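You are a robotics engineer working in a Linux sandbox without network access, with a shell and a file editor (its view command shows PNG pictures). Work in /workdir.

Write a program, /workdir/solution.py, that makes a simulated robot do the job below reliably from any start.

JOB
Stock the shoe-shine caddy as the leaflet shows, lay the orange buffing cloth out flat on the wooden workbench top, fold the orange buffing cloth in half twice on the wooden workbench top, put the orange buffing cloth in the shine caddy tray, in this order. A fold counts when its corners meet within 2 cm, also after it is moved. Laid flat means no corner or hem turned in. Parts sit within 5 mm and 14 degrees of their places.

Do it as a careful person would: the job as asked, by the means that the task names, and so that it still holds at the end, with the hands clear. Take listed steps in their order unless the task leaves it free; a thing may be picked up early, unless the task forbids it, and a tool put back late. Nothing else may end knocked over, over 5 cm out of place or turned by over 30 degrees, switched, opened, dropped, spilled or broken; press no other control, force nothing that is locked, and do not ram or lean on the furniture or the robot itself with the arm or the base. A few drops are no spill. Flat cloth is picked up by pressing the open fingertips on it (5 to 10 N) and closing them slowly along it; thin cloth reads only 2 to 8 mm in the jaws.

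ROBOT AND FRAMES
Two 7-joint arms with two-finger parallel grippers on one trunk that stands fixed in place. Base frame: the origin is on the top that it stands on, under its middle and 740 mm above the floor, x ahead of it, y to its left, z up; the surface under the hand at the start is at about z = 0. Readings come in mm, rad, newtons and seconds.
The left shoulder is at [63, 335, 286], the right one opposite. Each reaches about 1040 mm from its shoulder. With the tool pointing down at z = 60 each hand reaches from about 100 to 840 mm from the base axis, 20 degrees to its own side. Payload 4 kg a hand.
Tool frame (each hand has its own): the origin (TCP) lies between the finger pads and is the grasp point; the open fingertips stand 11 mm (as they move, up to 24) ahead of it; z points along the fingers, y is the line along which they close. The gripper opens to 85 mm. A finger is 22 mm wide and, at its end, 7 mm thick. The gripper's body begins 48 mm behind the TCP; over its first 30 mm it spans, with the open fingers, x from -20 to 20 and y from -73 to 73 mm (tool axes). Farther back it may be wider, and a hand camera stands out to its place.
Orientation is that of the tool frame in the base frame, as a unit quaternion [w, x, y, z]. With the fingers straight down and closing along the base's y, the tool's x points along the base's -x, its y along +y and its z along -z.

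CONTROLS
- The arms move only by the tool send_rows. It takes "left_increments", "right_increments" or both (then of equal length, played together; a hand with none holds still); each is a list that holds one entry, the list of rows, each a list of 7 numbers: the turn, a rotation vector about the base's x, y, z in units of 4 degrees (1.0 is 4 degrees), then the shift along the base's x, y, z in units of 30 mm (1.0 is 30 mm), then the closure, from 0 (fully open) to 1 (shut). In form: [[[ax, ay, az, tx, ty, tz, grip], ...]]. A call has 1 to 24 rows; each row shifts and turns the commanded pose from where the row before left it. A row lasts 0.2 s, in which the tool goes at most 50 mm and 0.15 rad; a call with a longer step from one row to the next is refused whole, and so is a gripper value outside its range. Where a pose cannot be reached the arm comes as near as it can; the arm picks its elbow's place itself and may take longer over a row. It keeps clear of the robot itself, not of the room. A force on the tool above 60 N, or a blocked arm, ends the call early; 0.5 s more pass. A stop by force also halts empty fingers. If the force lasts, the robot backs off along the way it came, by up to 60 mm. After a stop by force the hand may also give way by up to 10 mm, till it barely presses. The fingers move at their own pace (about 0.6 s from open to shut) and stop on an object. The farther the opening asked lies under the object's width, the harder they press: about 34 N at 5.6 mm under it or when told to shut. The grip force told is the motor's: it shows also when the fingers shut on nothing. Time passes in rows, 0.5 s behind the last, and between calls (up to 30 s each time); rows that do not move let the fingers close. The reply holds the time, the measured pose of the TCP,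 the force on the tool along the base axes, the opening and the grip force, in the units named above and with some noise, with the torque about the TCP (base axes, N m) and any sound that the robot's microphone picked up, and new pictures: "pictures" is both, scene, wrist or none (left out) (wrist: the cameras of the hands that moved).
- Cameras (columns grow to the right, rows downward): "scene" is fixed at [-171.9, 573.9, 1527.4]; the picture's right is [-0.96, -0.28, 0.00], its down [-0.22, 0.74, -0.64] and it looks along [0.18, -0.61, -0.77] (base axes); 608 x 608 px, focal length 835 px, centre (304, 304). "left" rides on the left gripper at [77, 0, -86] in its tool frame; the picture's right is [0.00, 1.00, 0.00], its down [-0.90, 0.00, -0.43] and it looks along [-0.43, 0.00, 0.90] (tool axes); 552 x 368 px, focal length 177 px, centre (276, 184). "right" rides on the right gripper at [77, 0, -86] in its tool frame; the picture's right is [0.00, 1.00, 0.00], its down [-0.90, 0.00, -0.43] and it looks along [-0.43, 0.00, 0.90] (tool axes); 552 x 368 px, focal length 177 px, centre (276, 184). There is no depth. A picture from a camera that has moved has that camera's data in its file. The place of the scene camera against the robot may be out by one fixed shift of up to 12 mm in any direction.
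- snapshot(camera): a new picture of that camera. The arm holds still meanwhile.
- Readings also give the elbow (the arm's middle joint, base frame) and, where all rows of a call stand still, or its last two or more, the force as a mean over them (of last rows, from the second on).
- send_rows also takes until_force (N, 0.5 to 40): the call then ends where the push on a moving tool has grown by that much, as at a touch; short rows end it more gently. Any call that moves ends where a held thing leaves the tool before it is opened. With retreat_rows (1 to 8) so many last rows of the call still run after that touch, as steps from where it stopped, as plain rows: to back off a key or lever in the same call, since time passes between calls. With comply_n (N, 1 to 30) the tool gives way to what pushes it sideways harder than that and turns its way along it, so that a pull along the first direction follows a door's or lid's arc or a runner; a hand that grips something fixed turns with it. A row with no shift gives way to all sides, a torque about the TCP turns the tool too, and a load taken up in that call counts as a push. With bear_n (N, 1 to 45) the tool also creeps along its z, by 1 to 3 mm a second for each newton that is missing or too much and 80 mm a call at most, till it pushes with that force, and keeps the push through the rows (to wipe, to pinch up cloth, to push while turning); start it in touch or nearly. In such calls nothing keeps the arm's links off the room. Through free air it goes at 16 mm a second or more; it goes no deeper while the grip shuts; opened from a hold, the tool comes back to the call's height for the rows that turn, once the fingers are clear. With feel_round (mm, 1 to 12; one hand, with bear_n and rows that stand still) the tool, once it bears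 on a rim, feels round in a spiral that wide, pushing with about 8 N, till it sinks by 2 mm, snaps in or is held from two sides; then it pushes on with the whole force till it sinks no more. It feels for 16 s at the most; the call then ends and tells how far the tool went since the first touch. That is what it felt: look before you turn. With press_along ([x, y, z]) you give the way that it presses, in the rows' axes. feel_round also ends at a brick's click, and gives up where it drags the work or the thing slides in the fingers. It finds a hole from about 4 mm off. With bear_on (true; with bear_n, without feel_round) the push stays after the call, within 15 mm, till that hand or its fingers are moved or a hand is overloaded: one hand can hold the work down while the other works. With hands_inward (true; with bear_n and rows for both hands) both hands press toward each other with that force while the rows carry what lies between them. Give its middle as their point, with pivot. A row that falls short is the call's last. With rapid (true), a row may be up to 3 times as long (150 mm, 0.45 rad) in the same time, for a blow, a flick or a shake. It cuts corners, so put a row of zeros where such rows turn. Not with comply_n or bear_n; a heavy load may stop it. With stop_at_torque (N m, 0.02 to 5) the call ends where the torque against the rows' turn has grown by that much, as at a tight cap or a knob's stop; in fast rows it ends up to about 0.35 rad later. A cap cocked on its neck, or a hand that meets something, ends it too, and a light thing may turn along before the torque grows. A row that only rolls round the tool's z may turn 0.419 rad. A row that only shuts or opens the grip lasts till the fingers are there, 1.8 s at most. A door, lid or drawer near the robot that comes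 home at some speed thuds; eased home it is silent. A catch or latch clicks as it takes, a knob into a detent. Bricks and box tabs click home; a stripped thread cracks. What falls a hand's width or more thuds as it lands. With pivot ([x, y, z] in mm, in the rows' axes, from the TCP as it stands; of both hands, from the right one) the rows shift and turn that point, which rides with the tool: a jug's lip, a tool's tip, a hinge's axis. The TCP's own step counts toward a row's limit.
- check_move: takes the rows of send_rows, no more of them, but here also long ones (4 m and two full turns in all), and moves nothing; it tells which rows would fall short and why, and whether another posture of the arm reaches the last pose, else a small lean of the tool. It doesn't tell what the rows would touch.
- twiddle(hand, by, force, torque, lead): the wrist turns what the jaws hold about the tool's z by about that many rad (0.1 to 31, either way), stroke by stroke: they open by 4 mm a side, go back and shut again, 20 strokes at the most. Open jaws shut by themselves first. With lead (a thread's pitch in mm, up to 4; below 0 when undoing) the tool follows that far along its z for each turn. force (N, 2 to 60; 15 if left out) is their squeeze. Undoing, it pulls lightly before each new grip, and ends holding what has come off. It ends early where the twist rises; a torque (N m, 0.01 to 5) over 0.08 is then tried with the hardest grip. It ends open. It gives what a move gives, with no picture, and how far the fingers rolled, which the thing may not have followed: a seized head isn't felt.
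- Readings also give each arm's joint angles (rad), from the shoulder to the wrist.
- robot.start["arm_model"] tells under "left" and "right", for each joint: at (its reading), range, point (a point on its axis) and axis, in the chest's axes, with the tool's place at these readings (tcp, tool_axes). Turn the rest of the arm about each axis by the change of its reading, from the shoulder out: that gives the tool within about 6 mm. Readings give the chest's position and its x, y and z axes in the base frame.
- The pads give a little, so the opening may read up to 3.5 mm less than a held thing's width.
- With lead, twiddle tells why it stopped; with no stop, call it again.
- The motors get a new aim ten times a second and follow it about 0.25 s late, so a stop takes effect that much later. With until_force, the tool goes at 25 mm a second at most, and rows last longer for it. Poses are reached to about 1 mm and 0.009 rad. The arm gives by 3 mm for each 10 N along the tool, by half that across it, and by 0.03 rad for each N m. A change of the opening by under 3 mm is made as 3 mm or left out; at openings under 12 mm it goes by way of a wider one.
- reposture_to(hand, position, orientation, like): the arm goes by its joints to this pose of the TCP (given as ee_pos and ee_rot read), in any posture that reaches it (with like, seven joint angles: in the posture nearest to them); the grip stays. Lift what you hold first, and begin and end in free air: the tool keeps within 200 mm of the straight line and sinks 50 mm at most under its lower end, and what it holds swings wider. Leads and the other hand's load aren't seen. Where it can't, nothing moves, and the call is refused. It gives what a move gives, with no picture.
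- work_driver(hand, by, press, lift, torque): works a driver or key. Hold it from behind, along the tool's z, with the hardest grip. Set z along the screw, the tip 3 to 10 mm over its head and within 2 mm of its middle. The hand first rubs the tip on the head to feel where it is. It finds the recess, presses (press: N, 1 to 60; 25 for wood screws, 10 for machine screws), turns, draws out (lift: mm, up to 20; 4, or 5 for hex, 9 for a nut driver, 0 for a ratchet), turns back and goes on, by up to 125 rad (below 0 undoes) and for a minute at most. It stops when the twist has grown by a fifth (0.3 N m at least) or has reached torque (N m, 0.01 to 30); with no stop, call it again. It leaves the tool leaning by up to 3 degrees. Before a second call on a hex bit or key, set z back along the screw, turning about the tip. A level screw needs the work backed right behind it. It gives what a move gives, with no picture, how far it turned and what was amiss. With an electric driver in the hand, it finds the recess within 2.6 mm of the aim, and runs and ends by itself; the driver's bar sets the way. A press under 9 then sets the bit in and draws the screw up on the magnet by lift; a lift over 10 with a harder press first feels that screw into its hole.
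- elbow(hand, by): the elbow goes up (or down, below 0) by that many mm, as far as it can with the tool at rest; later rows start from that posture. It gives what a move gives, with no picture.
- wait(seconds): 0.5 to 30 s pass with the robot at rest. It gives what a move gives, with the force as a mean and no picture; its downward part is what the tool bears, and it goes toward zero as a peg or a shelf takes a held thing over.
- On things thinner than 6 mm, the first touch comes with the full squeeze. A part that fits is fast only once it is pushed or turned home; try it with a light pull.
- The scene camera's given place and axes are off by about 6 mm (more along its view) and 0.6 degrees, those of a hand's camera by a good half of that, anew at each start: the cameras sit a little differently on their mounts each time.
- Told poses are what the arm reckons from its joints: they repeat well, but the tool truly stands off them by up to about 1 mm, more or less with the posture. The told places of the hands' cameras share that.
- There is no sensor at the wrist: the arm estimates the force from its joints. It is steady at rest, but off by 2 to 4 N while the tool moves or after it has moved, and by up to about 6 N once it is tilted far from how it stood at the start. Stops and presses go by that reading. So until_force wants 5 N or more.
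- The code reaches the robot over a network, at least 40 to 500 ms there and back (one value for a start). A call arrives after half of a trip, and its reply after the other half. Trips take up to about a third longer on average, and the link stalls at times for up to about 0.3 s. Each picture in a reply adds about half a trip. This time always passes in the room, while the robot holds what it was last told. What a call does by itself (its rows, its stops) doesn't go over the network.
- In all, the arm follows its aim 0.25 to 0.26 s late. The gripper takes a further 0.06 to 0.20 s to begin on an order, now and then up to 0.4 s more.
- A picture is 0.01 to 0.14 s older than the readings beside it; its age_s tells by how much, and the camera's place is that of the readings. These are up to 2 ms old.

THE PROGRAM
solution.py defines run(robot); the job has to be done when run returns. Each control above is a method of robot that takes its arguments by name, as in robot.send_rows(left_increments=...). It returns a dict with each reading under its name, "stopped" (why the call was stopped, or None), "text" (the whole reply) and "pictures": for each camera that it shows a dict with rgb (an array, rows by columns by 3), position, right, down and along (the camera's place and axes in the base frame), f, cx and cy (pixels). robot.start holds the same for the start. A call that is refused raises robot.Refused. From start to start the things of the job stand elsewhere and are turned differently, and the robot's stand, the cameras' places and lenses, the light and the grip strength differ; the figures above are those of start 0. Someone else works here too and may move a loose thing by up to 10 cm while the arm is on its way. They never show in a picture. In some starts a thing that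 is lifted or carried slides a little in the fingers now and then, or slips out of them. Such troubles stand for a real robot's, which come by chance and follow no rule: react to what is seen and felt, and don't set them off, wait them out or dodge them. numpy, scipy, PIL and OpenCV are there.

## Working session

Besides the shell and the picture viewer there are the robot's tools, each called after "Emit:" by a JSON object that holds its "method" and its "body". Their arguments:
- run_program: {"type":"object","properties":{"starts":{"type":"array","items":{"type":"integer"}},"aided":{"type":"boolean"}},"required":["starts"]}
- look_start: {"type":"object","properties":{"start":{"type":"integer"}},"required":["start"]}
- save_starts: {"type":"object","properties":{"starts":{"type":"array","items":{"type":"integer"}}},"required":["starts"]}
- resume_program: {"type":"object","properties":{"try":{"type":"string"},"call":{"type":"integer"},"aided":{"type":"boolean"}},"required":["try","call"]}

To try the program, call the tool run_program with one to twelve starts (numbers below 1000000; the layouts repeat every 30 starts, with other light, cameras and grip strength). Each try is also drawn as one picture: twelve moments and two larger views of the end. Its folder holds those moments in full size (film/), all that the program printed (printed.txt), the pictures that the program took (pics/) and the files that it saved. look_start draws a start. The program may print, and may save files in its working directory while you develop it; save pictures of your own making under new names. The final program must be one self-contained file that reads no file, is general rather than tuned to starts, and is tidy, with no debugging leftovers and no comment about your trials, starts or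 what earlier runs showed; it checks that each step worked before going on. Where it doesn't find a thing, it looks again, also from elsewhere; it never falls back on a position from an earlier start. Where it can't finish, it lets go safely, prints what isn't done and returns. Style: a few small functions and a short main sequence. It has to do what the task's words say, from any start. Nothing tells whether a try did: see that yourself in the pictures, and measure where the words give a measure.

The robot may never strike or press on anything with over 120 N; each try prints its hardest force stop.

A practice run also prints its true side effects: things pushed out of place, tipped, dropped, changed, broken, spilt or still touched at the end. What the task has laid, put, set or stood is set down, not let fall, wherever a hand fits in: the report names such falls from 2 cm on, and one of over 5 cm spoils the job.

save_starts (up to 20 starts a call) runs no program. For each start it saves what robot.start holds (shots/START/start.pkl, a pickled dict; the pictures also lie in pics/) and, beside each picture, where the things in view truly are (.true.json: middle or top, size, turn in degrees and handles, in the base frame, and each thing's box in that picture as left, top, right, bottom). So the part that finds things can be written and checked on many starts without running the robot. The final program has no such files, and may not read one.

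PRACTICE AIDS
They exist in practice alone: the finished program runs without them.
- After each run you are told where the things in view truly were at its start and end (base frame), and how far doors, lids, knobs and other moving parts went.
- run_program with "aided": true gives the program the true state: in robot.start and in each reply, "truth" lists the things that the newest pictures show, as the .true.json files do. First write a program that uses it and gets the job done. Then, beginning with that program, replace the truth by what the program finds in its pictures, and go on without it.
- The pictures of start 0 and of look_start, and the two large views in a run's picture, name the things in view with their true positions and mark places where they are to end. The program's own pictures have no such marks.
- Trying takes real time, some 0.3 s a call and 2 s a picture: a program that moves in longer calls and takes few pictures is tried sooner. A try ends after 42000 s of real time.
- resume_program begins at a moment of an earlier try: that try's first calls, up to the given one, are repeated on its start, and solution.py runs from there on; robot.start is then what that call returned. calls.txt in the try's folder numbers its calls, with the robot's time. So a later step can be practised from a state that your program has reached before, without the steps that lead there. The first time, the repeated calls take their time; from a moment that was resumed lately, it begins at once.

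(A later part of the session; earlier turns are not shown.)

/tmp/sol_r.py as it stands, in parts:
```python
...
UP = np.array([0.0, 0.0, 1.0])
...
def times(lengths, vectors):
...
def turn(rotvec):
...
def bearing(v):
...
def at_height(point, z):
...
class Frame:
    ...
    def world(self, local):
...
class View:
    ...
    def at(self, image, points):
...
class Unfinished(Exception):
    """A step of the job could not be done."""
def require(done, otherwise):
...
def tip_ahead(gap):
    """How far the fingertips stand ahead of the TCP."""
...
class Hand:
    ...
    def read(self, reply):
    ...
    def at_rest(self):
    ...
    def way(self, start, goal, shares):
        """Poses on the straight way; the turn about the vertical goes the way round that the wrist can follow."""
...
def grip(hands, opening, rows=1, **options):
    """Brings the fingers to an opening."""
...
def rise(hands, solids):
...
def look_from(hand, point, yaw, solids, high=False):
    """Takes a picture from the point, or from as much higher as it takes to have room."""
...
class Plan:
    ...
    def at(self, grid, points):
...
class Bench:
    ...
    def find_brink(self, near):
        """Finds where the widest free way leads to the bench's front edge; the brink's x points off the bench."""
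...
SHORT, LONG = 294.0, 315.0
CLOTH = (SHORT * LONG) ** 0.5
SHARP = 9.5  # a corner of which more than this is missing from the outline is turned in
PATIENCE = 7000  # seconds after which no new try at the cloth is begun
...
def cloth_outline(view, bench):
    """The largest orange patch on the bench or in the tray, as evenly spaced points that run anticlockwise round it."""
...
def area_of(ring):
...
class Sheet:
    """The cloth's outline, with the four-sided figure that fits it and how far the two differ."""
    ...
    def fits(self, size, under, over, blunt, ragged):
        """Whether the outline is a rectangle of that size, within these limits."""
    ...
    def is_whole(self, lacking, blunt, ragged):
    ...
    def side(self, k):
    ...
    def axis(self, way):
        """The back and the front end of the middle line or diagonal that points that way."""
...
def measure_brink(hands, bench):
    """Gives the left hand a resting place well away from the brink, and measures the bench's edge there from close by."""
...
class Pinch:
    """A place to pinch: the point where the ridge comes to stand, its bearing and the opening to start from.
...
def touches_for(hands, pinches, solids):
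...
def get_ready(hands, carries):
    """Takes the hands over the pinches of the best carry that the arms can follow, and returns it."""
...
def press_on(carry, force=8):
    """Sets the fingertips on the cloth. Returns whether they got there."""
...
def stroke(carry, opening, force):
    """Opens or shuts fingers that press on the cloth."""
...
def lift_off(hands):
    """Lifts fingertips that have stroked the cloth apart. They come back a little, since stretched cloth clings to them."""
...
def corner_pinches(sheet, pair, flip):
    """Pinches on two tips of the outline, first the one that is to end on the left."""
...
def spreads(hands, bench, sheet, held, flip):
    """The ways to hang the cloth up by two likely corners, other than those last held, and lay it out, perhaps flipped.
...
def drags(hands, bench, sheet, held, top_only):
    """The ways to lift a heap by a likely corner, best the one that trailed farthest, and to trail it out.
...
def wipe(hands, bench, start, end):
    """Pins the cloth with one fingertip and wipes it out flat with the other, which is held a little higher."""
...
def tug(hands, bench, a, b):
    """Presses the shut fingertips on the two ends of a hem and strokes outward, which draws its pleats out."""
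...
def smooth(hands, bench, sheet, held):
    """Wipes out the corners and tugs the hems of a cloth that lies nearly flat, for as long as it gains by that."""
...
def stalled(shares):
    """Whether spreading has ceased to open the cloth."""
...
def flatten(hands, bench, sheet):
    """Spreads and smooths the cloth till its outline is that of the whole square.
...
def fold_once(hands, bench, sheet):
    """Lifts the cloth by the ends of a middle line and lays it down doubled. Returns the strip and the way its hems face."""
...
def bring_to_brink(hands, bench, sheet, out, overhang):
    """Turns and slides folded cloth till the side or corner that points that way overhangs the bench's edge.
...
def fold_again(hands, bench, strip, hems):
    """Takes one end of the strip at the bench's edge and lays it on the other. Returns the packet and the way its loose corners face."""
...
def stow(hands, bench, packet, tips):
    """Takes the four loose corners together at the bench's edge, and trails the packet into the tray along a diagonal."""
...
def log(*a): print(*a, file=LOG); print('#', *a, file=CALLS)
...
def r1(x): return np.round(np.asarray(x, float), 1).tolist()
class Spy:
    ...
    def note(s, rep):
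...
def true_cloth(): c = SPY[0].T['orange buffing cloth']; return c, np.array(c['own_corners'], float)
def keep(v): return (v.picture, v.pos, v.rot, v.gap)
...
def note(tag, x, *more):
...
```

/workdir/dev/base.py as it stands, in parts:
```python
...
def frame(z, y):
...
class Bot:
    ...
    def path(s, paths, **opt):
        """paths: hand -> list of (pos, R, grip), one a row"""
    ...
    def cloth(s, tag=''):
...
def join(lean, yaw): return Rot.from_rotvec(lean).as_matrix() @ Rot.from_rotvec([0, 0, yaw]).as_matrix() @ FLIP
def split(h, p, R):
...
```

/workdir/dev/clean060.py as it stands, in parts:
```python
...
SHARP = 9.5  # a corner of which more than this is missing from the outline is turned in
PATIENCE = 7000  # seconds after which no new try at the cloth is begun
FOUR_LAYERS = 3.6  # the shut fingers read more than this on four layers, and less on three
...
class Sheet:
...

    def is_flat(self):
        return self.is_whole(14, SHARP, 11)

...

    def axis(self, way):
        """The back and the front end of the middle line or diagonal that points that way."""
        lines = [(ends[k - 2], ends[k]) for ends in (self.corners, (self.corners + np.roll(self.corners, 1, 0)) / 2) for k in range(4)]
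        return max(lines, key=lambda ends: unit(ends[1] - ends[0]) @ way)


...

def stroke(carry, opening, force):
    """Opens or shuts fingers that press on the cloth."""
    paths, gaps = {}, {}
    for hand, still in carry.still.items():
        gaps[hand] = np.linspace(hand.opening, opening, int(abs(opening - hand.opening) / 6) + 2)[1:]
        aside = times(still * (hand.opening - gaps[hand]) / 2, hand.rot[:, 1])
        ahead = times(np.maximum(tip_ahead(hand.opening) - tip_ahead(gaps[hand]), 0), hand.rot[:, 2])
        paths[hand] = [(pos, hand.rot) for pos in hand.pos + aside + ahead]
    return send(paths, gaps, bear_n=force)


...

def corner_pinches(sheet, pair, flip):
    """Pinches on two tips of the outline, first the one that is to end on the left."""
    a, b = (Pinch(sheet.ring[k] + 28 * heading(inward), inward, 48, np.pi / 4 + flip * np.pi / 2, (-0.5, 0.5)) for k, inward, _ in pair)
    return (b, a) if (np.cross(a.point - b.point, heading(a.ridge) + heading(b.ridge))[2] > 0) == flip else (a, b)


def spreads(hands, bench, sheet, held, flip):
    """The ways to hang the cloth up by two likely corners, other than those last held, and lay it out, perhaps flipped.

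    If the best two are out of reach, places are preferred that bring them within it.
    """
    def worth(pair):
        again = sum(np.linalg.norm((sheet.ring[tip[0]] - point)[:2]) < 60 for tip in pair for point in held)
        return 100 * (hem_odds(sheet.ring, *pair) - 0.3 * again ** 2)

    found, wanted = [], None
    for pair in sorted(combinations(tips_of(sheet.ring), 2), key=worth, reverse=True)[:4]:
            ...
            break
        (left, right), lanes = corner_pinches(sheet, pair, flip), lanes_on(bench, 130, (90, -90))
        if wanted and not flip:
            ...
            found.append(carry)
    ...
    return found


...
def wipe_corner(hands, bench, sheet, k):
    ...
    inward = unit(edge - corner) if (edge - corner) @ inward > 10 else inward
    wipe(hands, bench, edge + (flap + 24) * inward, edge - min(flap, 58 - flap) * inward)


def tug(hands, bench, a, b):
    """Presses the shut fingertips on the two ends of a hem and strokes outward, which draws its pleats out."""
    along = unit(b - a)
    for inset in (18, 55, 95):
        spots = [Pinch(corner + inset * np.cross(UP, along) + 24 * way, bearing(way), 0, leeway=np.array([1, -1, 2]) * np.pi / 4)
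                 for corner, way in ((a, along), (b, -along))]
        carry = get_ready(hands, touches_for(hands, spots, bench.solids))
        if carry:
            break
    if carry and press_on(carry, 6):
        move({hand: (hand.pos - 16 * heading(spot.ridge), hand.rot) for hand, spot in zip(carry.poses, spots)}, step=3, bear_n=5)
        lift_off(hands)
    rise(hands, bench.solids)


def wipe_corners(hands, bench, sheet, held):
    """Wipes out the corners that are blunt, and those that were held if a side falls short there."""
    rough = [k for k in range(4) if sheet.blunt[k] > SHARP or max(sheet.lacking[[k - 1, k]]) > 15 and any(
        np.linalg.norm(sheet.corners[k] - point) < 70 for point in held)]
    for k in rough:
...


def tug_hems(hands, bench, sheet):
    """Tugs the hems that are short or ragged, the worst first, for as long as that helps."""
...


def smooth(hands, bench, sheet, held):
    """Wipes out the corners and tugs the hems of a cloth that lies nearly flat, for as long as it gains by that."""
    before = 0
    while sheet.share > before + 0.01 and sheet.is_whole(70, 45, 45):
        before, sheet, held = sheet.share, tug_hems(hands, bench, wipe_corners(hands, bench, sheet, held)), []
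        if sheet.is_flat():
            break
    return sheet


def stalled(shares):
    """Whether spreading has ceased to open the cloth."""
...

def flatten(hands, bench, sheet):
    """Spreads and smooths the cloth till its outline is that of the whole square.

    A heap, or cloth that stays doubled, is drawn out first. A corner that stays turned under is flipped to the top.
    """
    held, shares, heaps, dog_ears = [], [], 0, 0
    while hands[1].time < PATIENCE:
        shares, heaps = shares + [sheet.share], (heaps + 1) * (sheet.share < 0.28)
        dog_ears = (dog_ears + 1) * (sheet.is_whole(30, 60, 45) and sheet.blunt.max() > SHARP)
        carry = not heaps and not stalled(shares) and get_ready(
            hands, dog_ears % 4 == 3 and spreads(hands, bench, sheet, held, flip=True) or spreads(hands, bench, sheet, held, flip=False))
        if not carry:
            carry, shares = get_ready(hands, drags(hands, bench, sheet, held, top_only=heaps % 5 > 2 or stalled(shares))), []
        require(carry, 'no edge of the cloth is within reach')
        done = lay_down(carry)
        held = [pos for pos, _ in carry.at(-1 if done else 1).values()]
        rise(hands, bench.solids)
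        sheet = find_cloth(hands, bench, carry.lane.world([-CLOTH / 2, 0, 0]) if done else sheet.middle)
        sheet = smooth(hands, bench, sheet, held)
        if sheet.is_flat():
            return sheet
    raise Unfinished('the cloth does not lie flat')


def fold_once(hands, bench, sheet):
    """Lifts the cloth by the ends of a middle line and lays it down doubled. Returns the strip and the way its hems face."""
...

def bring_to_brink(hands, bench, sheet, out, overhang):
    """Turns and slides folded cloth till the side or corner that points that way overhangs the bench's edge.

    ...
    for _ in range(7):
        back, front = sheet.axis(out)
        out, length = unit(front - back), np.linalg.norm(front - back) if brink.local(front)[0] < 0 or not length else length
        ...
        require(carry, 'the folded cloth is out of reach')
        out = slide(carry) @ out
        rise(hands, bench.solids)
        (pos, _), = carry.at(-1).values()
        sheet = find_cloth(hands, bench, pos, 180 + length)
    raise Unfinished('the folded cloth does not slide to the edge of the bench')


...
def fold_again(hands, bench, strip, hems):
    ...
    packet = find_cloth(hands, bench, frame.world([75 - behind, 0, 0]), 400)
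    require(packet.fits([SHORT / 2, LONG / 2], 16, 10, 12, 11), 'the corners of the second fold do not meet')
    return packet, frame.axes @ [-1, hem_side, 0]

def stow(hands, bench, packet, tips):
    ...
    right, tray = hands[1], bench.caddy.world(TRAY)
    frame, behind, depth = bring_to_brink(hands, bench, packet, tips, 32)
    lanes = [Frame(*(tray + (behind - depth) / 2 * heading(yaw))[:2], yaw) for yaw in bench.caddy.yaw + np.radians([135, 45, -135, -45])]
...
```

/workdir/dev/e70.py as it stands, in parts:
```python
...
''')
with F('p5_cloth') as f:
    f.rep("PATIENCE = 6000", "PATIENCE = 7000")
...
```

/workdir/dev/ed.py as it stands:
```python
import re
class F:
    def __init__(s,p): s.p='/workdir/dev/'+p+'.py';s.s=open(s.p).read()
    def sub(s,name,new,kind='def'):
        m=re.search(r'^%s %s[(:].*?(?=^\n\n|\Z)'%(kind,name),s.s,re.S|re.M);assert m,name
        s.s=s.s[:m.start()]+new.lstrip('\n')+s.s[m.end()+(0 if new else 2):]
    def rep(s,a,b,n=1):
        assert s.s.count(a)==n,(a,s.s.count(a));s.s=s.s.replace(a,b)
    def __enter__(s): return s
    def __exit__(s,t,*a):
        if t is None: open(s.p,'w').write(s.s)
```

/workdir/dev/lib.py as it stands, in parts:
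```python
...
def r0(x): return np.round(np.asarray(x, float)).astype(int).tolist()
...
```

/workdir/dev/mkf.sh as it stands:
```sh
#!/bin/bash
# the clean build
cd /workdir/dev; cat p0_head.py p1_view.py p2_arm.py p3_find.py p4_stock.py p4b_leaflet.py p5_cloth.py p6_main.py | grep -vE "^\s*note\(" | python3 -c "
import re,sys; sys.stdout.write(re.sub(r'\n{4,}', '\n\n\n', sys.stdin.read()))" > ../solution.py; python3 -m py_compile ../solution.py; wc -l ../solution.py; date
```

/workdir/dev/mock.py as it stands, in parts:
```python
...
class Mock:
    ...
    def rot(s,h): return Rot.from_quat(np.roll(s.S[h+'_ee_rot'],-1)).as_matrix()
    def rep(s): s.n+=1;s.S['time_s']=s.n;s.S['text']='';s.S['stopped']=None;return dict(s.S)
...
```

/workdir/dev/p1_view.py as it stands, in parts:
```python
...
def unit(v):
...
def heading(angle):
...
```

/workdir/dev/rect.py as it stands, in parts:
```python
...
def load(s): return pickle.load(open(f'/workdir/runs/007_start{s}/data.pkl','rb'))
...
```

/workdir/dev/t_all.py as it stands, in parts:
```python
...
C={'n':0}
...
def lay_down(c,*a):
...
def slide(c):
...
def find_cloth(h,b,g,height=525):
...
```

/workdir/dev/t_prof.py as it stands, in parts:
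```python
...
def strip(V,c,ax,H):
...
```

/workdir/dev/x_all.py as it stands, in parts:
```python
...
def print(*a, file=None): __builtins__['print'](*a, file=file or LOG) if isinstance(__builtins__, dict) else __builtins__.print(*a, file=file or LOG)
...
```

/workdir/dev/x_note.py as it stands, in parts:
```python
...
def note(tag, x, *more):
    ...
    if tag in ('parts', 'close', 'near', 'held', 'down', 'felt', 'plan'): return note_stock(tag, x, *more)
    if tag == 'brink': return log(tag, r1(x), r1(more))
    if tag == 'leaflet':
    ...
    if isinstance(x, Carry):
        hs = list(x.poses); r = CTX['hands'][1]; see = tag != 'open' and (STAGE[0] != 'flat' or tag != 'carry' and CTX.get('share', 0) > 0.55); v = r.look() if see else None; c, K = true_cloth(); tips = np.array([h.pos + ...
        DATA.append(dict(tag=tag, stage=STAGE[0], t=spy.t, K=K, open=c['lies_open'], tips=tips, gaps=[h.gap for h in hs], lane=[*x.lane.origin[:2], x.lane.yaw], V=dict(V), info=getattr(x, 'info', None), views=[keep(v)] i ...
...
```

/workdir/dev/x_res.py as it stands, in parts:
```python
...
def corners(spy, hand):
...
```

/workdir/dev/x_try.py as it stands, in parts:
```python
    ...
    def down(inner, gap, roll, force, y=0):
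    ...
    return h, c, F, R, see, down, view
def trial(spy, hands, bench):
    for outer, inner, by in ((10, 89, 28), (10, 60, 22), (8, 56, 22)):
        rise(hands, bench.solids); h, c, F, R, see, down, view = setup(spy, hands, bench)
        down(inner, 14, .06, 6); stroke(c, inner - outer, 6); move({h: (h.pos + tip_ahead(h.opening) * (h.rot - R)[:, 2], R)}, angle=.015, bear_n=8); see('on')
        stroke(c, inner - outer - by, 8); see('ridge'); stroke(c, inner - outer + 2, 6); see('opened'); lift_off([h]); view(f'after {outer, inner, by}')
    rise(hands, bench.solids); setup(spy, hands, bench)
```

View /tmp/g1.png

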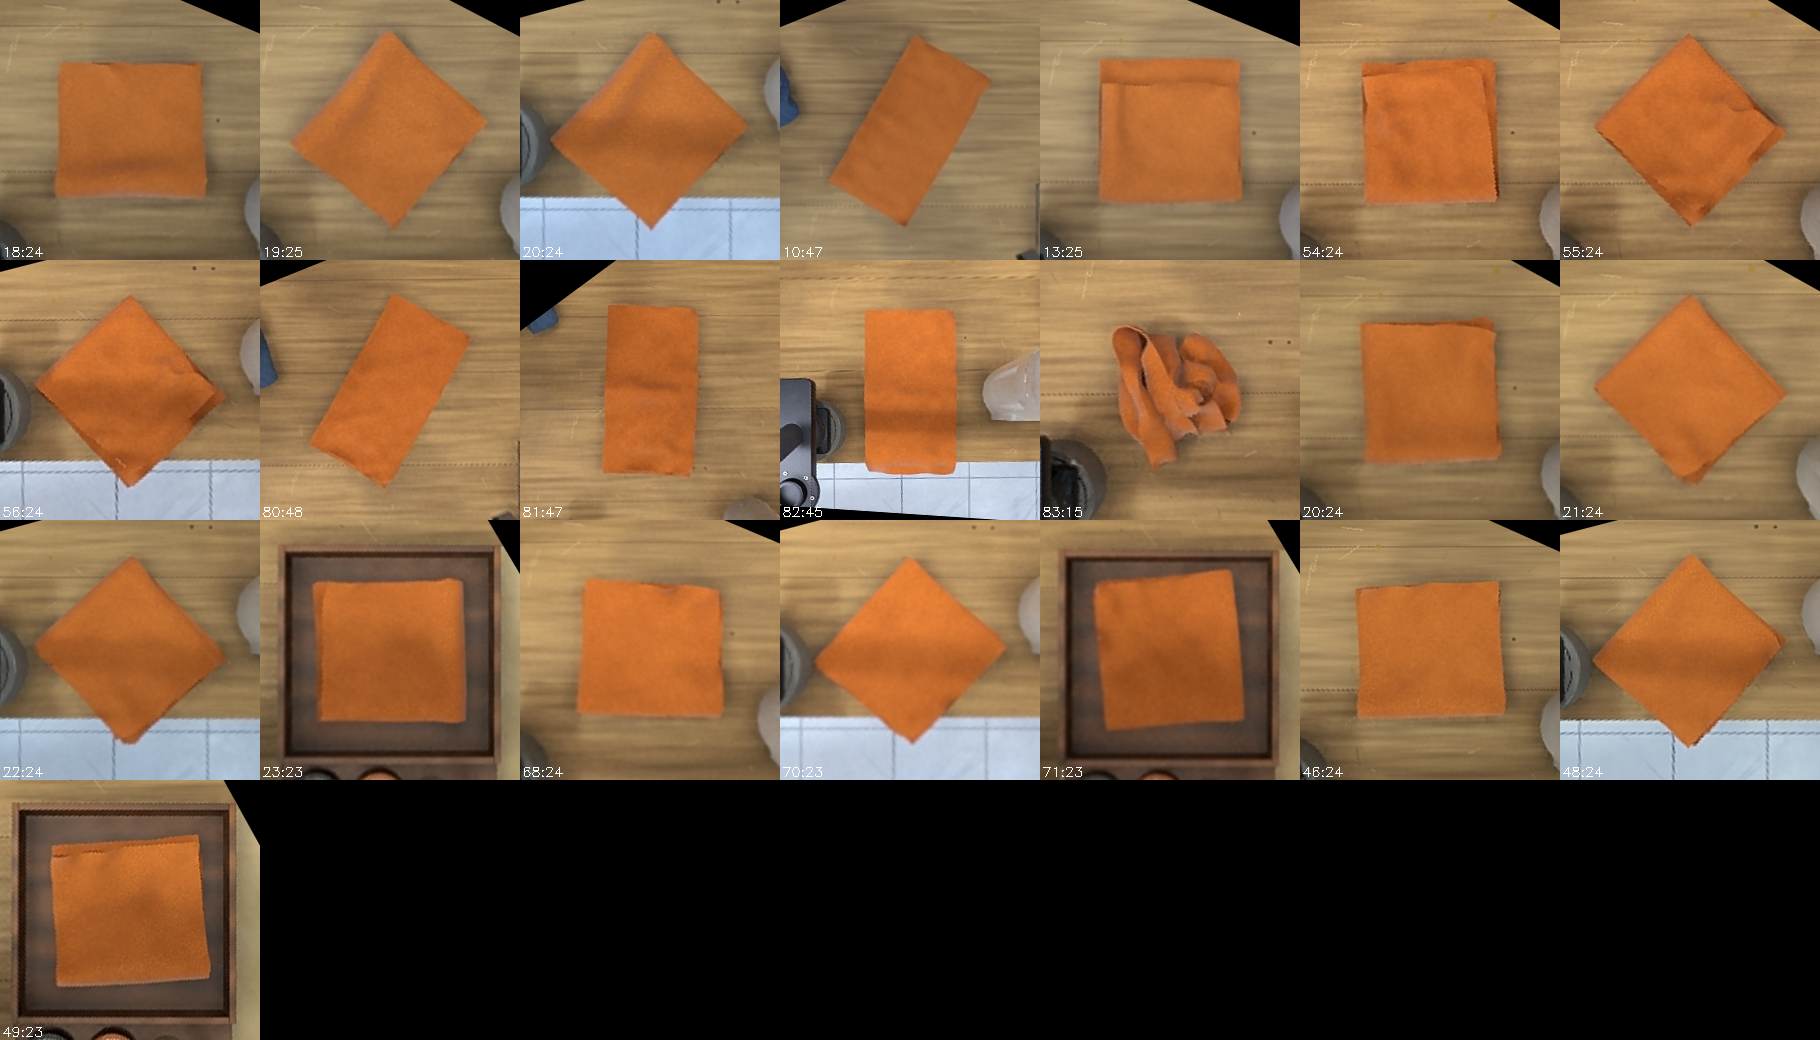

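```bash
cd /workdir/dev; sed -n '/^class View/,/^def fit_edges/p' p1_view.py | head -70; grep -n "^PLAN" p*.py; python3 - <<'E'
from lib import *
for d in sorted(glob.glob('/workdir/runs/05[678]_start*')):
    if not os.path.exists(d+'/data.pkl'): continue
    D,_,_,cad=pickle.load(open(d+'/data.pkl','rb')); ax=heading(cad[2]-np.pi/2); L=None
    for e in D:
        if e['tag']=='f1' or e['tag']=='slid' and area_of(e['ring'])>.4*CLOTH**2:
            S=Sheet(e['ring']); L=([] if e['tag']=='f1' else L)+[round(np.sort(S.sides)[2:].mean())]
        if e['tag']=='f2':
            S=Sheet(e['ring']); k=abs(unit(np.roll(S.corners,-1,0)-S.corners)@ax).argmax(); K=e['K']; o=np.argsort(K[:,2])
            print(d[-11:],L,r0(S.sides[[k,k-2]]),r0(S.sides[[k-1,k-3]]),'est',r0(2*S.sides[[k,k-2]].mean()-max(L)),'x by z',r0((K[o]-K[o[0]])@ax))
E
```

```text
class View:
    """A hand camera's picture. The mount is the camera's shift and turn against its told place."""

    def __init__(self, picture, pos, rot, gap, mount):
        self.picture, self.pos, self.rot, self.gap, self.f = picture, pos, rot, gap, picture['f']
        self.middle = np.array([picture['cx'], picture['cy']]) - 0.5
        self.remount(mount)
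        self.tones, self.edges = tones(picture['rgb']), edge_image(picture['rgb'])
        self.lines = cv2.GaussianBlur(cv2.morphologyEx(self.edges[..., 1], cv2.MORPH_TOPHAT, np.ones((7, 7))), (0, 0), 0.5)
        self.free = np.zeros(self.tones.shape[:2], np.float32)
        self.free[3:int(self.project(pos + rot @ [23, 0, -48])[1]), 3:-3] = 1
        finger = [(x * half, gap / 2 + y, z) for half, ys, z in ((12, (-1, 9), tip_ahead(gap) + 1), (14, (-1, 18), tip_ahead(gap) - 36),
                                                                 (20, (0, 34), -40), (20, (-15, 40), -50)) for x in (-1, 1) for y in ys]
        for side, piece in product((-1, 1), (finger[:12], finger[8:])):
            corners = self.project(pos + np.multiply(piece, [1, side, 1]) @ rot.T)
            cv2.fillConvexPoly(self.free, cv2.convexHull(corners.round().astype(np.int32)), 0)

    def remount(self, mount):
        told = np.array([self.picture[name] for name in ('right', 'down', 'along')], float)
        self.axes, self.eye = turn(mount[3:]) @ told, self.picture['position'] + mount[:3] @ told

    def project(self, points):
        d = (np.asarray(points, float) - self.eye) @ self.axes.T
        return self.middle + self.f * d[..., :2] / np.maximum(d[..., 2:], 1.0)

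    def at(self, image, points):
        return sample(image, self.project(points))

    def sees(self, points):
        return self.at(self.free, points) > 0.9

    def drawn(self, edges, shown=True):
        """The pixels of edge points and of their neighbours along the edge, and which of them can be seen."""
        return self.project(np.stack([edges[:, 0], edges[:, 0] + edges[:, 1]], 1)), self.sees(edges[:, 0]) & shown


def sample(image, pixels):
    """The image's values at the pixels (any array of column, row pairs); zero outside it."""
    flat = np.asarray(pixels, np.float32).reshape(-1, 2)
    padded = np.resize(flat, (len(flat) // 1024 + 1, 1024, 2))
    values = cv2.remap(image, padded, None, cv2.INTER_LINEAR)
    return values.reshape(-1, *image.shape[2:])[:len(flat)].reshape(pixels.shape[:-1] + image.shape[2:])


def line(a, b, count):
    """Points along a straight edge, each with its direction."""
    a, b = np.array(a, float), np.array(b, float)
    share = (np.arange(count)[:, None] + 0.5) / count
    return np.stack([a + share * (b - a), np.tile(unit(b - a), (count, 1))], 1)


def circle(centre, radius, count):
    """Points round a level circle, each with its direction."""
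    angle = np.arange(count) * 2 * np.pi / count
    out = np.stack([np.cos(angle), np.sin(angle), 0 * angle], 1)
    return np.stack([centre + radius * out, np.cross(UP, out)], 1)


def placed(edges, axes, origin):
    moved = edges @ axes.T
    moved[:, 0] += origin
    return moved


def nearest_edges(image, pixels, normals, reach):
    """How far along each normal the clearest edge lies (in a grey image: the clearest line), and how strong it is."""
    steps = np.arange(-reach - 1, reach + 1.01, 0.5)
    along = normals[:, ::-1] * [1, -1]
    lines = pixels[:, None] + steps[:, None] * normals[:, None]
    profile = sum(sample(image, lines + side * along[:, None]) for side in (-1, 0, 1)) / 3
p3_find.py:40:PLAN = Plan(2.0, (-150, -1150), (1120, 1650))
/056_start9 [293, 292, 281] [144, 150] [157, 157] est 1 x by z [0, 1, -1, 0]
057_start32 [316, 307, 306] [157, 159] [151, 145] est 0 x by z [0, 49, -5, -6]
057_start33 [295, 292, 276, 270] [147, 147] [155, 161] est 0 x by z [0, 3, -9, -7]
057_start34 [315, 307, 294] [160, 157] [144, 149] est 2 x by z [0, -4, -2, -9]
057_start36 [294, 285, 282] [146, 147] [161, 155] est -2 x by z [0, 1, -4, -4]
057_start42 [294, 290, 265] [230, 138] [180, 157] est 74 x by z [0, -180, -182, -188]
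/057_start8 [314, 314, 303] [158, 157] [149, 149] est 1 x by z [0, 0, -10, -8]
058_start35 [314, 312, 304] [159, 154] [146, 150] est 0 x by z [0, -45, -48, -49]
058_start37 [293, 293, 281] [156, 154] [152, 157] est 17 x by z [0, -49, -52, -26]
058_start43 [315, 314, 306] [161, 155] [145, 146] est 0 x by z [0, -4, -3, 4]
058_start44 [293, 291, 279] [147, 141] [155, 160] est -4 x by z [0, -2, 3, 0]
058_start45 [293, 292, 270] [146, 149] [157, 158] est 2 x by z [0, 13, -3, -3]
058_start45 [293, 293, 286] [147, 145] [155, 159] est -1 x by z [0, 0, -3, 0]
058_start46 [294, 292, 277] [147, 146] [154, 159] est -1 x by z [0, 1, 0, 12]
058_start47 [315, 314, 299] [160, 157] [145, 149] est 2 x by z [0, -6, -8, -10]
058_start48 [296, 295, 280] [146, 146] [154, 161] est -4 x by z [0, -2, 3, 0]
058_start52 [294, 284] [144, 145] [160, 153] est -5 x by z [0, -1, -1, 5]
058_start54 [312, 306, 291] [161, 158] [144, 150] est 7 x by z [0, 2, -8, -11]
058_start59 [315, 293, 273] [117, 163] [158, 149] est -35 x by z [0, 0, 28, -26]
058_start62 [314, 307] [160, 157] [144, 150] est 3 x by z [0, -7, -18, -12]
```

View /workdir/runs/065_start63/see_08.png

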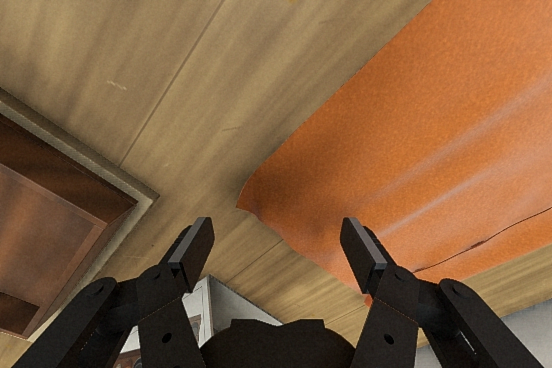

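```bash
cd /workdir/dev; cat > us.py <<'E'
# us.py RUN [starts]: action sequences of an un-aided run: action share/lacking/blunt
from lib import *
import re
for f in sorted(glob.glob(f'/tmp/un_{sys.argv[1]}_*.pkl')):
    n=f[:-4].split('_')[-1]
    if sys.argv[2:] and n not in sys.argv[2:]: continue
    out=[]
    for i,e in enumerate(pickle.load(open(f,'rb'))):
        S=Sheet(e['ring']); runs=[len(x) for x in re.findall('c([se]+)',e['kinds'])]
        a=f'\n  [{i}]S' if runs and max(runs)>=15 else ''.join(map(str,runs))+':' if runs else '='
        if a=='=' and out: a=out.pop()[0]
        out.append((a,f'{100*S.share:.0f}'+(f'/{S.lacking.max():.0f}/{S.blunt.max():.0f}' if S.share>.75 else '')))
    print(n,' '.join(a+b for a,b in out).replace('\n  ',''))
E
python3 us.py 060 64 65 66 67 68 70 71 73 74
```

```text
64 =22 [1]S31 [2]S52 [4]S68 [5]S68 [6]S71 [8]S90/22/15 777:95/12/6 7:95/9/6 11:49 7:48 10:47 9:24 7:25 10:24 5:24
65 =17 [2]S22 [3]S29 [4]S26 [6]S33 [7]S41 [9]S38 [11]S41 [13]S85/36/17 7777:87/36/14 7:91/21/14 7:93/15/13 7:92/14/14 7:93/12/14 7:93/11/14 7:93/11/14 7:92/14/14 7:93/12/14 7:92/15/15 [24]S87/42/16 777:90/21/16 7:90/20/16 [27]S88/22/15 7777:90/20/16 77:89/20/17 12:70 [32]S83/70/9 7:87/54/5 7:86/55/5 7:87/52/5 7:87/56/6 7:87/51/4 [38]S83/37/11 77:92/13/22 7:92/21/29 [41]S88/36/25 7777:92/13/27 7:92/14/29 [44]S90/19/29 777:92/16/29 7:92/15/28 12:92/18/16 7:92/18/8 7:92/17/7 7:95/12/6 10:47 7:47 10:46 9:24 7:24 10:24 6:15 [59]S20 [61]S25 [63]S28 [64]S19 [66]S28 [67]S29 [69]S47 [71]S48 [73]S67 [74]S76/68/15 7777:82/95/17 [76]S88/26/10 777:92/14/6 7:93/17/7 7:93/12/6 10:48 7:47 10:45 8:14 [86]S25 [88]S27 [89]S25 [90]S32 [91]S58 7:59 [94]S77/34/51 [95]S86/38/13 7777:94/14/10 7:94/11/8 11:48 7:48 10:47 9:23 7:23 10:23 5:22
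66 =18 [3]S35 [4]S67 7:66 [7]S75 [8]S76/95/6 [9]S91/20/6 77:96/7/5 10:49 10:48 8:24 7:24 7:24 10:24 5:23
67 =16 [1]S27 [3]S51 [4]S75/118/14 7:73 [7]S65 [8]S82/44/16 777:83/43/17 77:83/43/17 [11]S88/27/7 77:92/18/6 7:95/14/6 7:95/11/6 10:49 7:49 10:47 8:24 7:25 10:24 5:21 [24]S37 [25]S42 [27]S63 [29]S89/33/10 777:92/20/7 7:95/12/6 7:96/10/5 7:98/5/5 10:50 7:50 10:45 8:24 7:25 10:24 5:23
68 =17 [1]S25 [3]S33 [4]S44 [6]S64 [8]S84/49/10 777:86/36/10 7:86/37/6 7:79/67/7 77:80/68/7 [13]S80/64/12 77:89/46/11 7:91/24/11 7:93/15/8 12:47 7:47 10:46 9:24 7:24 10:24 5:23
70 =17 [2]S29 [3]S38 [5]S68 7:66 7777:31 [9]S57 [11]S70 [12]S73 [13]S81/60/14 77:84/42/14 7:89/20/28 77:90/27/28 [17]S31 [19]S41 [21]S82/42/23 777:90/17/27 77:91/17/26 [24]S88/26/29 777:91/15/28 7:91/16/26 7:85/34/31 777:85/32/32 14:74 777:73 7:73 7:75 7:75/49/11 7:76/50/11 7:76/51/7 7:76/48/10 7:77/46/6 7:77/45/7 7:78/40/5 7:78/43/5 7:79/37/5 7:78/43/7 [43]S87/27/12 7:93/14/10 7:94/11/9 [47]S85/53/10 77:87/46/8 7:88/43/7 7:88/45/8 7:88/41/9 7:87/45/7 [53]S87/32/13 7:88/27/13 7:90/24/14 7:91/19/11 7:92/14/12 7:92/13/12 7:92/14/11 [61]S88/23/9 7:89/21/8 7:92/17/10 7:91/17/8 10:47 7:47 10:43 8:24 7:24 10:23 5:23
71 =17 [2]S22 [4]S32 [5]S37 [7]S91/20/6 7:91/20/8 7:93/17/4 10:47 7:47 10:44 8:25 [16]S34 [17]S36 [19]S41 [21]S48 [23]S54 [25]S90/29/10 77:90/26/8 7:92/14/7 7:93/14/6 10:48 7:47 10:44 8:23 7:24 10:23 5:22
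73 =18 [2]S34 [3]S34 [4]S47 [6]S71 7777:75/51/26 77:75/50/28 [9]S91/18/14 77:92/17/13 7:95/15/12 7:95/8/11 7:95/9/11 7:96/9/11 [15]S82/50/9 77:87/46/11 7:89/36/13 7:88/40/18 [20]S83/78/13 9:21 [23]S20 [25]S30 [26]S50 [28]S30 [30]S33 [32]S75/70/33 7777:82/40/24 77:87/38/16 7:87/38/15 7:87/23/16 [37]S88/20/16 777:91/17/7 7:93/15/5 7:94/12/6 7:95/12/6 7:95/9/5 10:49 7:48 10:47 8:24 7:25 10:24 5:23
74 =20 [1]S27 [2]S22 [3]S36 [4]S51 [6]S90/25/15 777:92/19/12 7:96/14/12 7:96/8/11 7:97/7/9 11:49 7:49 10:48 9:24 7:25 10:24 5:23
```

```bash
cd /workdir/dev; mkdir -p old060; cp p?_*.py p4b_leaflet.py old060/; python3 - <<'E'
from ed import F
with F('p5_cloth') as f:
    f.rep("PATIENCE = 7000 ","RAISED = 14.0  # a corner that stands higher than this is curled\nPATIENCE = 7000 ")
    f.rep('''    def axis(self, way):
        """The back and the front end of the middle line or diagonal that points that way."""
        lines = [(ends[k - 2], ends[k]) for ends in (self.corners, (self.corners + np.roll(self.corners, 1, 0)) / 2) for k in range(4)]
        return max(lines, key=lambda ends: unit(ends[1] - ends[0]) @ way)
''','''    def axis(self, way, diagonal=False):
        """The back and the front end of the middle line or diagonal that reaches farthest that way."""
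        ends = self.corners if diagonal else (self.corners + np.roll(self.corners, 1, 0)) / 2
        return max(((ends[k - 2], ends[k]) for k in range(4)), key=lambda pair: (pair[1] - pair[0]) @ way)

    def length(self, way):
        return np.linalg.norm(np.subtract(*self.axis(way)))
''')
    f.rep('''def stroke(carry, opening, force):
    """Opens or shuts fingers that press on the cloth."""''','''def stroke(carry, opening, force, roll=0 * UP):
    """Opens or shuts fingers that press on the cloth. The hand may roll meanwhile about the fingertip that stays put."""''')
    f.rep('''        paths[hand] = [(pos, hand.rot) for pos in hand.pos + aside + ahead]
''','''        pivot = hand.pos + hand.rot @ [0, -still * hand.opening / 2, tip_ahead(hand.opening)]
        rolls = turn(times(np.linspace(0, 1, len(aside) + 1)[1:], roll))
        paths[hand] = [(pivot + by @ (pos - pivot), by @ hand.rot) for pos, by in zip(hand.pos + aside + ahead, rolls)]
''')
    f.sub('corner_pinches','''def corner_pinches(sheet, pair, flip, deeper):
    """Pinches on two tips of the outline, first the one that is to end on the left."""
    a, b = (Pinch(sheet.ring[k] + (28 + deeper) * heading(inward), inward, 48 + 1.5 * deeper, np.pi / 4 + flip * np.pi / 2, (-0.5, 0.5))
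            for k, inward, _ in pair)
    return (b, a) if (np.cross(a.point - b.point, heading(a.ridge) + heading(b.ridge))[2] > 0) == flip else (a, b)
''')
    f.rep("def spreads(hands, bench, sheet, held, flip):","def spreads(hands, bench, sheet, held, deeper, flip=False):")
    f.rep("corner_pinches(sheet, pair, flip), lanes_on","corner_pinches(sheet, pair, flip, deeper), lanes_on")
    f.sub('wipe','''def wipe(hands, bench, start, end, buckle=0):
    """Pins the cloth with one fingertip and wipes it out flat with the other, which glides just over it.

    To buckle the cloth, that fingertip then draws it back by so much and lays it out again.
    """
    gap, out = np.linalg.norm(end - start), unit(end - start)
    carry = get_ready(hands, touches_for(hands, [Pinch(start, bearing(out) + np.pi / 2, gap, sweep=-out)], bench.solids))
    if carry:
        (hand, (pos, rot)), = carry.poses.items()
        carry.gap, roll = 6 + 8 * (buckle > 0), 0.11 * np.cross(out, UP)
        pin = pos[1] - out * gap / 2 + tip_ahead(gap) * rot[1, :, 2]
        rot[1] = turn(roll) @ rot[1]
        pos[1] = pin + out * carry.gap / 2 + UP - tip_ahead(carry.gap) * rot[1, :, 2]
        note('wipe', end, -out, hand, 0)
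        if press_on(carry, 6) and stroke(carry, gap, 6, -roll if buckle else -0.65 * roll) and buckle:
            grip([hand], gap, rows=3, bear_n=8)
            stroke(carry, gap - buckle, 8)
            stroke(carry, gap + 2, 6)
        lift_off([hand])
        note('wipe', end, -out, hand, 2)
    rise(hands, bench.solids)
''')
    f.rep("wipe(hands, bench, edge + (flap + 24) * inward, edge - min(flap, 58 - flap) * inward)\n",'''wipe(hands, bench, edge + (flap + 24) * inward, edge - min(flap, 58 - flap) * inward)


def uncurl(hands, bench, sheet, k):
    """Bends a corner the other way that springs back into a curl whenever it is wiped flat."""
    corner, depth = sheet.corners[k], np.clip(sheet.blunt[k] + 44, 54, 90)
    inward = unit(unit(sheet.corners[[k - 1, k - 3]] - corner).sum(0))
    wipe(hands, bench, corner + depth * inward, corner + 9 * inward, buckle=11 + depth / 5)


def tip_height(hands, bench, sheet, k):
    """How high a corner stands, told by how much farther out it seems to lie when it is seen from low down."""
    corner, out = sheet.corners[k], unit(sheet.corners[k] - sheet.middle)
    view = look_from(hands[1], at_height(corner - 150 * out, 70), bearing(out), bench.solids + [hands[0].at_rest()])
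    ring = cloth_outline(view, bench)
    if ring is None:
        return 0
    low, high = ((points @ out - np.maximum(abs(np.cross(points - corner, out)[:, 2]) - 25, 0)).max() for points in (ring, sheet.ring))
    note('tip', corner, view, low - high, (corner - view.eye) @ out / view.eye[2])
    return 3 + (low - high) / max((corner - view.eye) @ out / view.eye[2] - 0.3, 0.5)
''')
    f.rep('''> 15 and any(
        np.linalg.norm(sheet.corners[k] - point) < 70 for point in held)]''','''> 15 and is_near(sheet.corners[k], held)]''')
    f.rep("def wipe_corners(",'''def is_near(point, others):
    return any(np.linalg.norm(point - other) < 75 for other in others)


def wipe_corners(''')
    f.sub('tug_hems','''def uncurl_corners(hands, bench, sheet, suspects):
    """Looks at these corners from low down and uncurls those that stand up."""
    for _ in range(3):
        raised = [k for k in range(4) if is_near(sheet.corners[k], suspects) and tip_height(hands, bench, sheet, k) > RAISED]
        rise(hands, bench.solids)
        if not raised or not sheet.is_spread():
            break
        for k in raised:
            uncurl(hands, bench, sheet, k)
        suspects, sheet = sheet.corners[raised], find_cloth(hands, bench, sheet.middle)
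        note('flat', sheet, 'u')
    return sheet


def tug_hems(hands, bench, sheet):
    """Tugs the hems that are short or ragged, the worst first, for as long as that helps."""
    stubborn = []
    for _ in range(6):
        sides = [k for k in np.argsort(-sheet.flaws) if sheet.flaws[k] > 8 and not is_near(sheet.side(k).mean(0), stubborn)]
        if not sides or len(stubborn) + sheet.is_flat() > 1 or not sheet.is_whole(60, 15, 26):
            break
        tug(hands, bench, *sheet.side(sides[0]))
        before, sheet = sheet, find_cloth(hands, bench, sheet.middle)
        note('flat', sheet, 't')
        if before.flaws.sum() - sheet.flaws.sum() < max(4, before.flaws[sides[0]] / 4):
            stubborn.append(before.side(sides[0]).mean(0))
    return sheet
''')
    f.sub('smooth','''def smooth(hands, bench, sheet, held):
    """Wipes out the corners and tugs the hems of a cloth that lies nearly flat; once more if little is left to do."""
    for _ in range(2):
        sheet = wipe_corners(hands, bench, sheet, held)
        sheet = tug_hems(hands, bench, uncurl_corners(hands, bench, sheet, sheet.corners[sheet.blunt > SHARP]))
        if sheet.is_flat():
            sheet = uncurl_corners(hands, bench, sheet, sheet.corners)
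        if sheet.is_flat() or not sheet.is_whole(22, 15, 16):
            break
    return sheet
''')
    f.rep('''    def is_flat(self):''','''    def is_spread(self):
        return self.is_whole(80, 48, 45)

    def is_flat(self):''')
    f.sub('flatten','''def flatten(hands, bench, sheet):
    """Spreads and smooths the cloth till its outline is that of the whole square.

    A heap, or cloth that stays doubled, is drawn out first. A corner or hem that stays turned under is flipped to the top.
    """
    held, shares, heaps, misses, slips = [], [], 0, 0, 0
    while hands[1].time < PATIENCE:
        shares, heaps, deeper = shares + [sheet.share], (heaps + 1) * (sheet.share < 0.28), 7 * (slips % 3)
        carry = not heaps and not stalled(shares) and get_ready(
            hands, misses % 4 == 2 and spreads(hands, bench, sheet, held, deeper, flip=True) or spreads(hands, bench, sheet, held, deeper))
        if not carry:
            carry, shares = get_ready(hands, drags(hands, bench, sheet, held, top_only=heaps % 5 > 2 or stalled(shares))), []
        require(carry, 'no edge of the cloth is within reach')
        done = lay_down(carry)
        held = [pos for pos, _ in carry.at(-1 if done else 1).values()]
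        rise(hands, bench.solids)
        sheet = find_cloth(hands, bench, carry.lane.world([-CLOTH / 2, 0, 0]) if done else sheet.middle)
        note('flat', sheet, ('Fs'[carry.pressed] if carry.taut else 'dD'[carry.gap == 36]) + 'x' * (not done))
        if done and sheet.is_spread():
            sheet = smooth(hands, bench, sheet, held)
            if sheet.is_flat():
                return sheet
        misses, slips = (misses + done) * (sheet.share > 0.76), (slips + 1) * (not done)
    raise Unfinished('the cloth does not lie flat')
''')
    f.rep("def bring_to_brink(hands, bench, sheet, out, overhang):","def bring_to_brink(hands, bench, sheet, out, overhang, diagonal=False):")
    f.rep("back, front = sheet.axis(out)","back, front = sheet.axis(out, diagonal)")
    f.rep('''        out = slide(carry) @ out
        rise(hands, bench.solids)
        (pos, _), = carry.at(-1).values()
        sheet = find_cloth(hands, bench, pos, 180 + length)
''','''        turned = slide(carry) @ out
        rise(hands, bench.solids)
        (pos, _), = carry.at(-1).values()
        sheet = find_cloth(hands, bench, pos, 180 + length)
        out = turned if sheet.misfit(pos, turned, diagonal) < sheet.misfit(middle, out, diagonal) + 25 else out
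''')
    f.rep('''    def length(self, way):''','''    def misfit(self, middle, way, diagonal):
        """How far the cloth is from lying there with such an axis."""
        back, front = self.axis(way, diagonal)
        return np.linalg.norm((self.middle - middle)[:2]) + 100 * np.linalg.norm(unit(front - back) - way)

    def length(self, way):''')
    f.rep("bring_to_brink(hands, bench, packet, tips, 32)","bring_to_brink(hands, bench, packet, tips, 32, diagonal=True)")
    f.rep('''    require(packet.fits([SHORT / 2, LONG / 2], 16, 10, 12, 11), 'the''','''    miss = 2 * packet.length(frame.axes[:, 0]) - strip.length(np.cross(hems, UP))
    require(-16 < miss < 12 and packet.fits([SHORT / 2, LONG / 2], 18, 10, 12, 11), 'the''')
E
cat t_all.py; sed -n 1,80p mock.py
```

```text
# whole-run smoke test of solution.py with an ideal cloth: python3 t_all.py N [stock]
import sys
s=open('/workdir/solution.py').read()+'''
import time,os,sys
C={'n':0}
def _rect(F,a,b,w): C['K']=F.world([[a,-w,3],[b,-w,3],[b,w,3],[a,w,3]])
_lay,_slide,_take,_stock=lay_down,slide,take_by_faces,stock
def lay_down(c,*a):
    r=_lay(c,*a); C['n']+=1; n=C['n']
    if c.size: _rect(c.lane,14-c.size[0],14,c.size[1]/2*(0.8 if not C.get('bad') else 1)); C['bad']=1
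    else: _rect(c.lane,*((-260,0,80) if n==1 else (-270,17,138) if n==2 else (-298,17,147)))
    return r
def slide(c):
    R=_slide(c); (h,(p,r)),=c.poses.items(); t=p+16*r[...,2]; C['K']=(C['K']-t[1]*[1,1,0])@R.T+t[-1]*[1,1,0]; return R
def take_by_faces(h,*a): _rect(C['b'].brink,-269,-124,77); return _take(h,*a)
def find_cloth(h,b,g,height=525):
    C['b']=b; look_down(h,b,g,height)
    if 'K' not in C: _rect(Frame(*b.caddy.world([-370,140,0])[:2],b.caddy.yaw+1.5),-150,0,80)
    if abs(g[2]-18)<.01: _rect(Frame(*g[:2],b.caddy.yaw),-75,75,75)
    K=C['K']; return Sheet(np.concatenate([np.linspace(K[k-1],K[k],120,endpoint=False) for k in range(4)]))
def look_for_leaflet(h,b,g): b.furnish(g,b.parts)
def stock(h,b,k):
    if len(sys.argv)>2 and not C.get('st'):
        C['st']=1; os.environ['GAP']='53'
        try: _stock(h,b,k)
        finally: os.environ['GAP']='4'
    b.furnish(b.leaflet,[Part(k,b.caddy.world(k.well),UP) for k in KINDS])
'''
n=sys.argv[1]; open(f'/tmp/sol_t{n}.py','w').write(s)
exec(open('/workdir/dev/mock.py').read().replace('/workdir/solution.py',f'/tmp/sol_t{n}.py').replace('/tmp/mock','/tmp/mock'+n))
if 'class Spy' in s: print('\n'.join(l[:80] for l in open('log.txt').read().split('\n') if not l.startswith(('  wipe','  at','near','close','held',' plan','  down'))))
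# smoke test: kinematic robot, pictures = stored picture warped over the bench plane
import sys,os,pickle,runpy,time,numpy as np,cv2
from scipy.spatial.transform import Rotation as Rot
sys.path.insert(0,'/workdir/dev');from rect import load
class Mock:
    class Refused(Exception):pass
    def __init__(s,n):
        s.start=pickle.load(open(f'/workdir/shots/{n}/start.pkl','rb'));s.D,s.T=load(n);s.start['truth']=list(s.T.values());s.S=dict(s.start);s.n=0
        s.cam={}
        for h in('left','right'):
            P=s.start['pictures'][h];R=s.rot(h);s.cam[h]={k:R.T@(P[k]-(np.array(s.S[h+'_ee_pos']) if k=='position' else 0)) for k in('position','right','down','along')}
    def rot(s,h): return Rot.from_quat(np.roll(s.S[h+'_ee_rot'],-1)).as_matrix()
    def rep(s): s.n+=1;s.S['time_s']=s.n;s.S['text']='';s.S['stopped']=None;return dict(s.S)
    def send_rows(s,**k):
        for h in('left','right'):
            if h+'_increments' not in k: continue
            rows=k[h+'_increments'][0];assert 1<=len(rows)<=24
            import json;json.dumps(k)
            for r in rows:
                r=np.array(r);assert np.linalg.norm(r[3:6])*30<=50*(3 if k.get('rapid') else 1) and np.radians(np.linalg.norm(r[:3])*4)<=.15*(3 if k.get('rapid') else 1) and 0<=r[6]<=1,r
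                s.S[h+'_ee_pos']=list(s.S[h+'_ee_pos']+r[3:6]*30);s.S[h+'_ee_rot']=list(np.roll(Rot.from_matrix(Rot.from_rotvec(np.radians(r[:3]*4)).as_matrix()@s.rot(h)).as_quat(),1))
                s.S[h+'_finger_gap']=max(85*(1-r[6]),float(os.environ.get('GAP',4)))
        return s.rep()
    def reposture_to(s,hand,position,orientation,like):
        import json;json.dumps([position,orientation,like])
        s.S[hand+'_ee_pos']=position;s.S[hand+'_ee_rot']=orientation;s.S[hand+'_joint angles']=like;return s.rep()
    def elbow(s,hand,by): return s.rep()
    def wait(s,seconds): return s.rep()
    def check_move(s,**k): return {'text':'','stopped':None}
    def snapshot(s,camera):
        R=s.rot(camera);P=dict(s.start['pictures'][camera])
        for k,v in s.cam[camera].items(): P[k]=R@v+(np.array(s.S[camera+'_ee_pos']) if k=='position' else 0)
        d=min((d for d in s.D if d['side']==camera),key=lambda d:np.linalg.norm(d['pic']['position']-P['position']))['pic']
        I,J=np.meshgrid(np.arange(552),np.arange(368));ray=((I-275.5)/P['f'])[...,None]*P['right']+((J-183.5)/P['f'])[...,None]*P['down']+P['along']
        X=P['position']+ray*(-P['position'][2]/np.minimum(ray[...,2:],-1e-3))-d['position'];w=np.maximum(X@d['along'],1)
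        P['rgb']=cv2.remap(d['rgb'],(275.5+d['f']*(X@d['right'])/w).astype('f4'),(183.5+d['f']*(X@d['down'])/w).astype('f4'),1,borderMode=cv2.BORDER_REPLICATE)
        return {'pictures':{camera:P},'text':'taken','stopped':None,'truth':list(s.T.values())}
os.makedirs('/tmp/mock',exist_ok=True);os.chdir('/tmp/mock');t=time.time()
m=Mock(int(sys.argv[1]));runpy.run_path('/workdir/solution.py')['run'](m);print('calls',m.n,'cpu',round(time.time()-t))
```

```bash
cd /workdir/dev; python3 - <<'E'
from ed import F
with F('p5_cloth') as f:
    f.rep("carry.gap, roll = 6 + 8 * (buckle > 0), 0.11 * np.cross(out, UP)","carry.gap, roll = 14 if buckle else 0, (0.11 if buckle else 0.05) * np.cross(out, UP)")
    f.rep("stroke(carry, gap, 6, -roll if buckle else -0.65 * roll) and buckle","stroke(carry, gap, 6, -roll * bool(buckle)) and buckle")
    f.rep("pos[1] = pin + out * carry.gap / 2 + UP - tip","pos[1] = pin + out * carry.gap / 2 - tip")
with F('x_note') as f:
    f.rep("    if tag == 'brink':","""    if tag == 'tip':
        K = true_cloth()[1]; j = np.linalg.norm(K - x, axis=1).argmin(); DATA.append(dict(tag='tip', t=spy.t, K=K, corner=x, more=more[1:], views=[keep(more[0])]))
        return log('  tip', round(spy.t), j, 'true', r0(K[j, 2]), 'in', r0(np.linalg.norm((K[j] - x)[:2])), 'beyond, slope', r1(more[1:]), 'est', round(3 + more[1] / max(more[2] - .3, .5)))
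    if tag == 'brink':""")
    f.rep("see = tag != 'open' and (STAGE[0] != 'flat' or tag != 'carry' and CTX.get('share', 0) > 0.55)","see = False")
open('x_try_crease.py','w').write(open('x_try.py').read())
open('x_try.py','w').write('''def trial(spy, hands, bench):
    bench.frame = bench.caddy; bench.find_brink(-207); measure_brink(hands, bench); LIMIT[0] = spy.t + 1300
    sheet = find_cloth(hands, bench, bench.middle); note('flat', sheet, 'F')
    sheet = smooth(hands, bench, sheet, true_cloth()[1][[0, 3]])
    sheet = flatten(hands, bench, sheet)
    stow(hands, bench, *fold_again(hands, bench, *fold_once(hands, bench, sheet)))
''')
s=open('t_all.py').read()
s=s.replace("def look_for_leaflet","_tip=tip_height\ndef tip_height(*a):\n    _tip(*a); C['t']=C.get('t',0)+1; print('tip look',np.round(a[0][1].pos),np.round(a[0][1].rot[2,2],2)); return 20*(C['t']==2)\ndef look_for_leaflet")
open('t_all.py','w').write(s)
E
bash mkf.sh; python3 t_all.py 1 2>&1 | tail -14 & python3 t_all.py 2 2>&1 | tail -14; wait
```

```text
1904 ../solution.py
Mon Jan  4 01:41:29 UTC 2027
tip look [ 400. -251.   70.] -1.0
tip look [ 495. -251.   70.] -1.0
tip look [ 496. -162.   70.] -1.0
tip look [ 400. -162.   70.] -1.0
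tip look [ 495. -251.   70.] -1.0
Beginning again, since the corners of the first fold do not meet.
tip look [ 379. -251.   70.] -1.0
tip look [ 474. -251.   70.] -1.0
tip look [ 475. -162.   70.] -1.0
tip look [ 379. -162.   70.] -1.0
The caddy is stocked, and the folded cloth lies in its tray.
calls 302 cpu 89
tip look [400. -37.  70.] -1.0
Beginning again, since the corners of the second fold do not meet.
tip look [ 333. -105.   70.] -1.0
tip look [ 396. -167.   70.] -1.0
tip look [463. -99.  70.] -1.0
tip look [400. -37.  70.] -1.0
Beginning again, since the corners of the second fold do not meet.
tip look [ 333. -105.   70.] -1.0
tip look [ 396. -167.   70.] -1.0
tip look [463. -99.  70.] -1.0
tip look [400. -37.  70.] -1.0
Beginning again, since the corners of the second fold do not meet.
Not done: the cloth is not folded and in the tray.
calls 640 cpu 256
```

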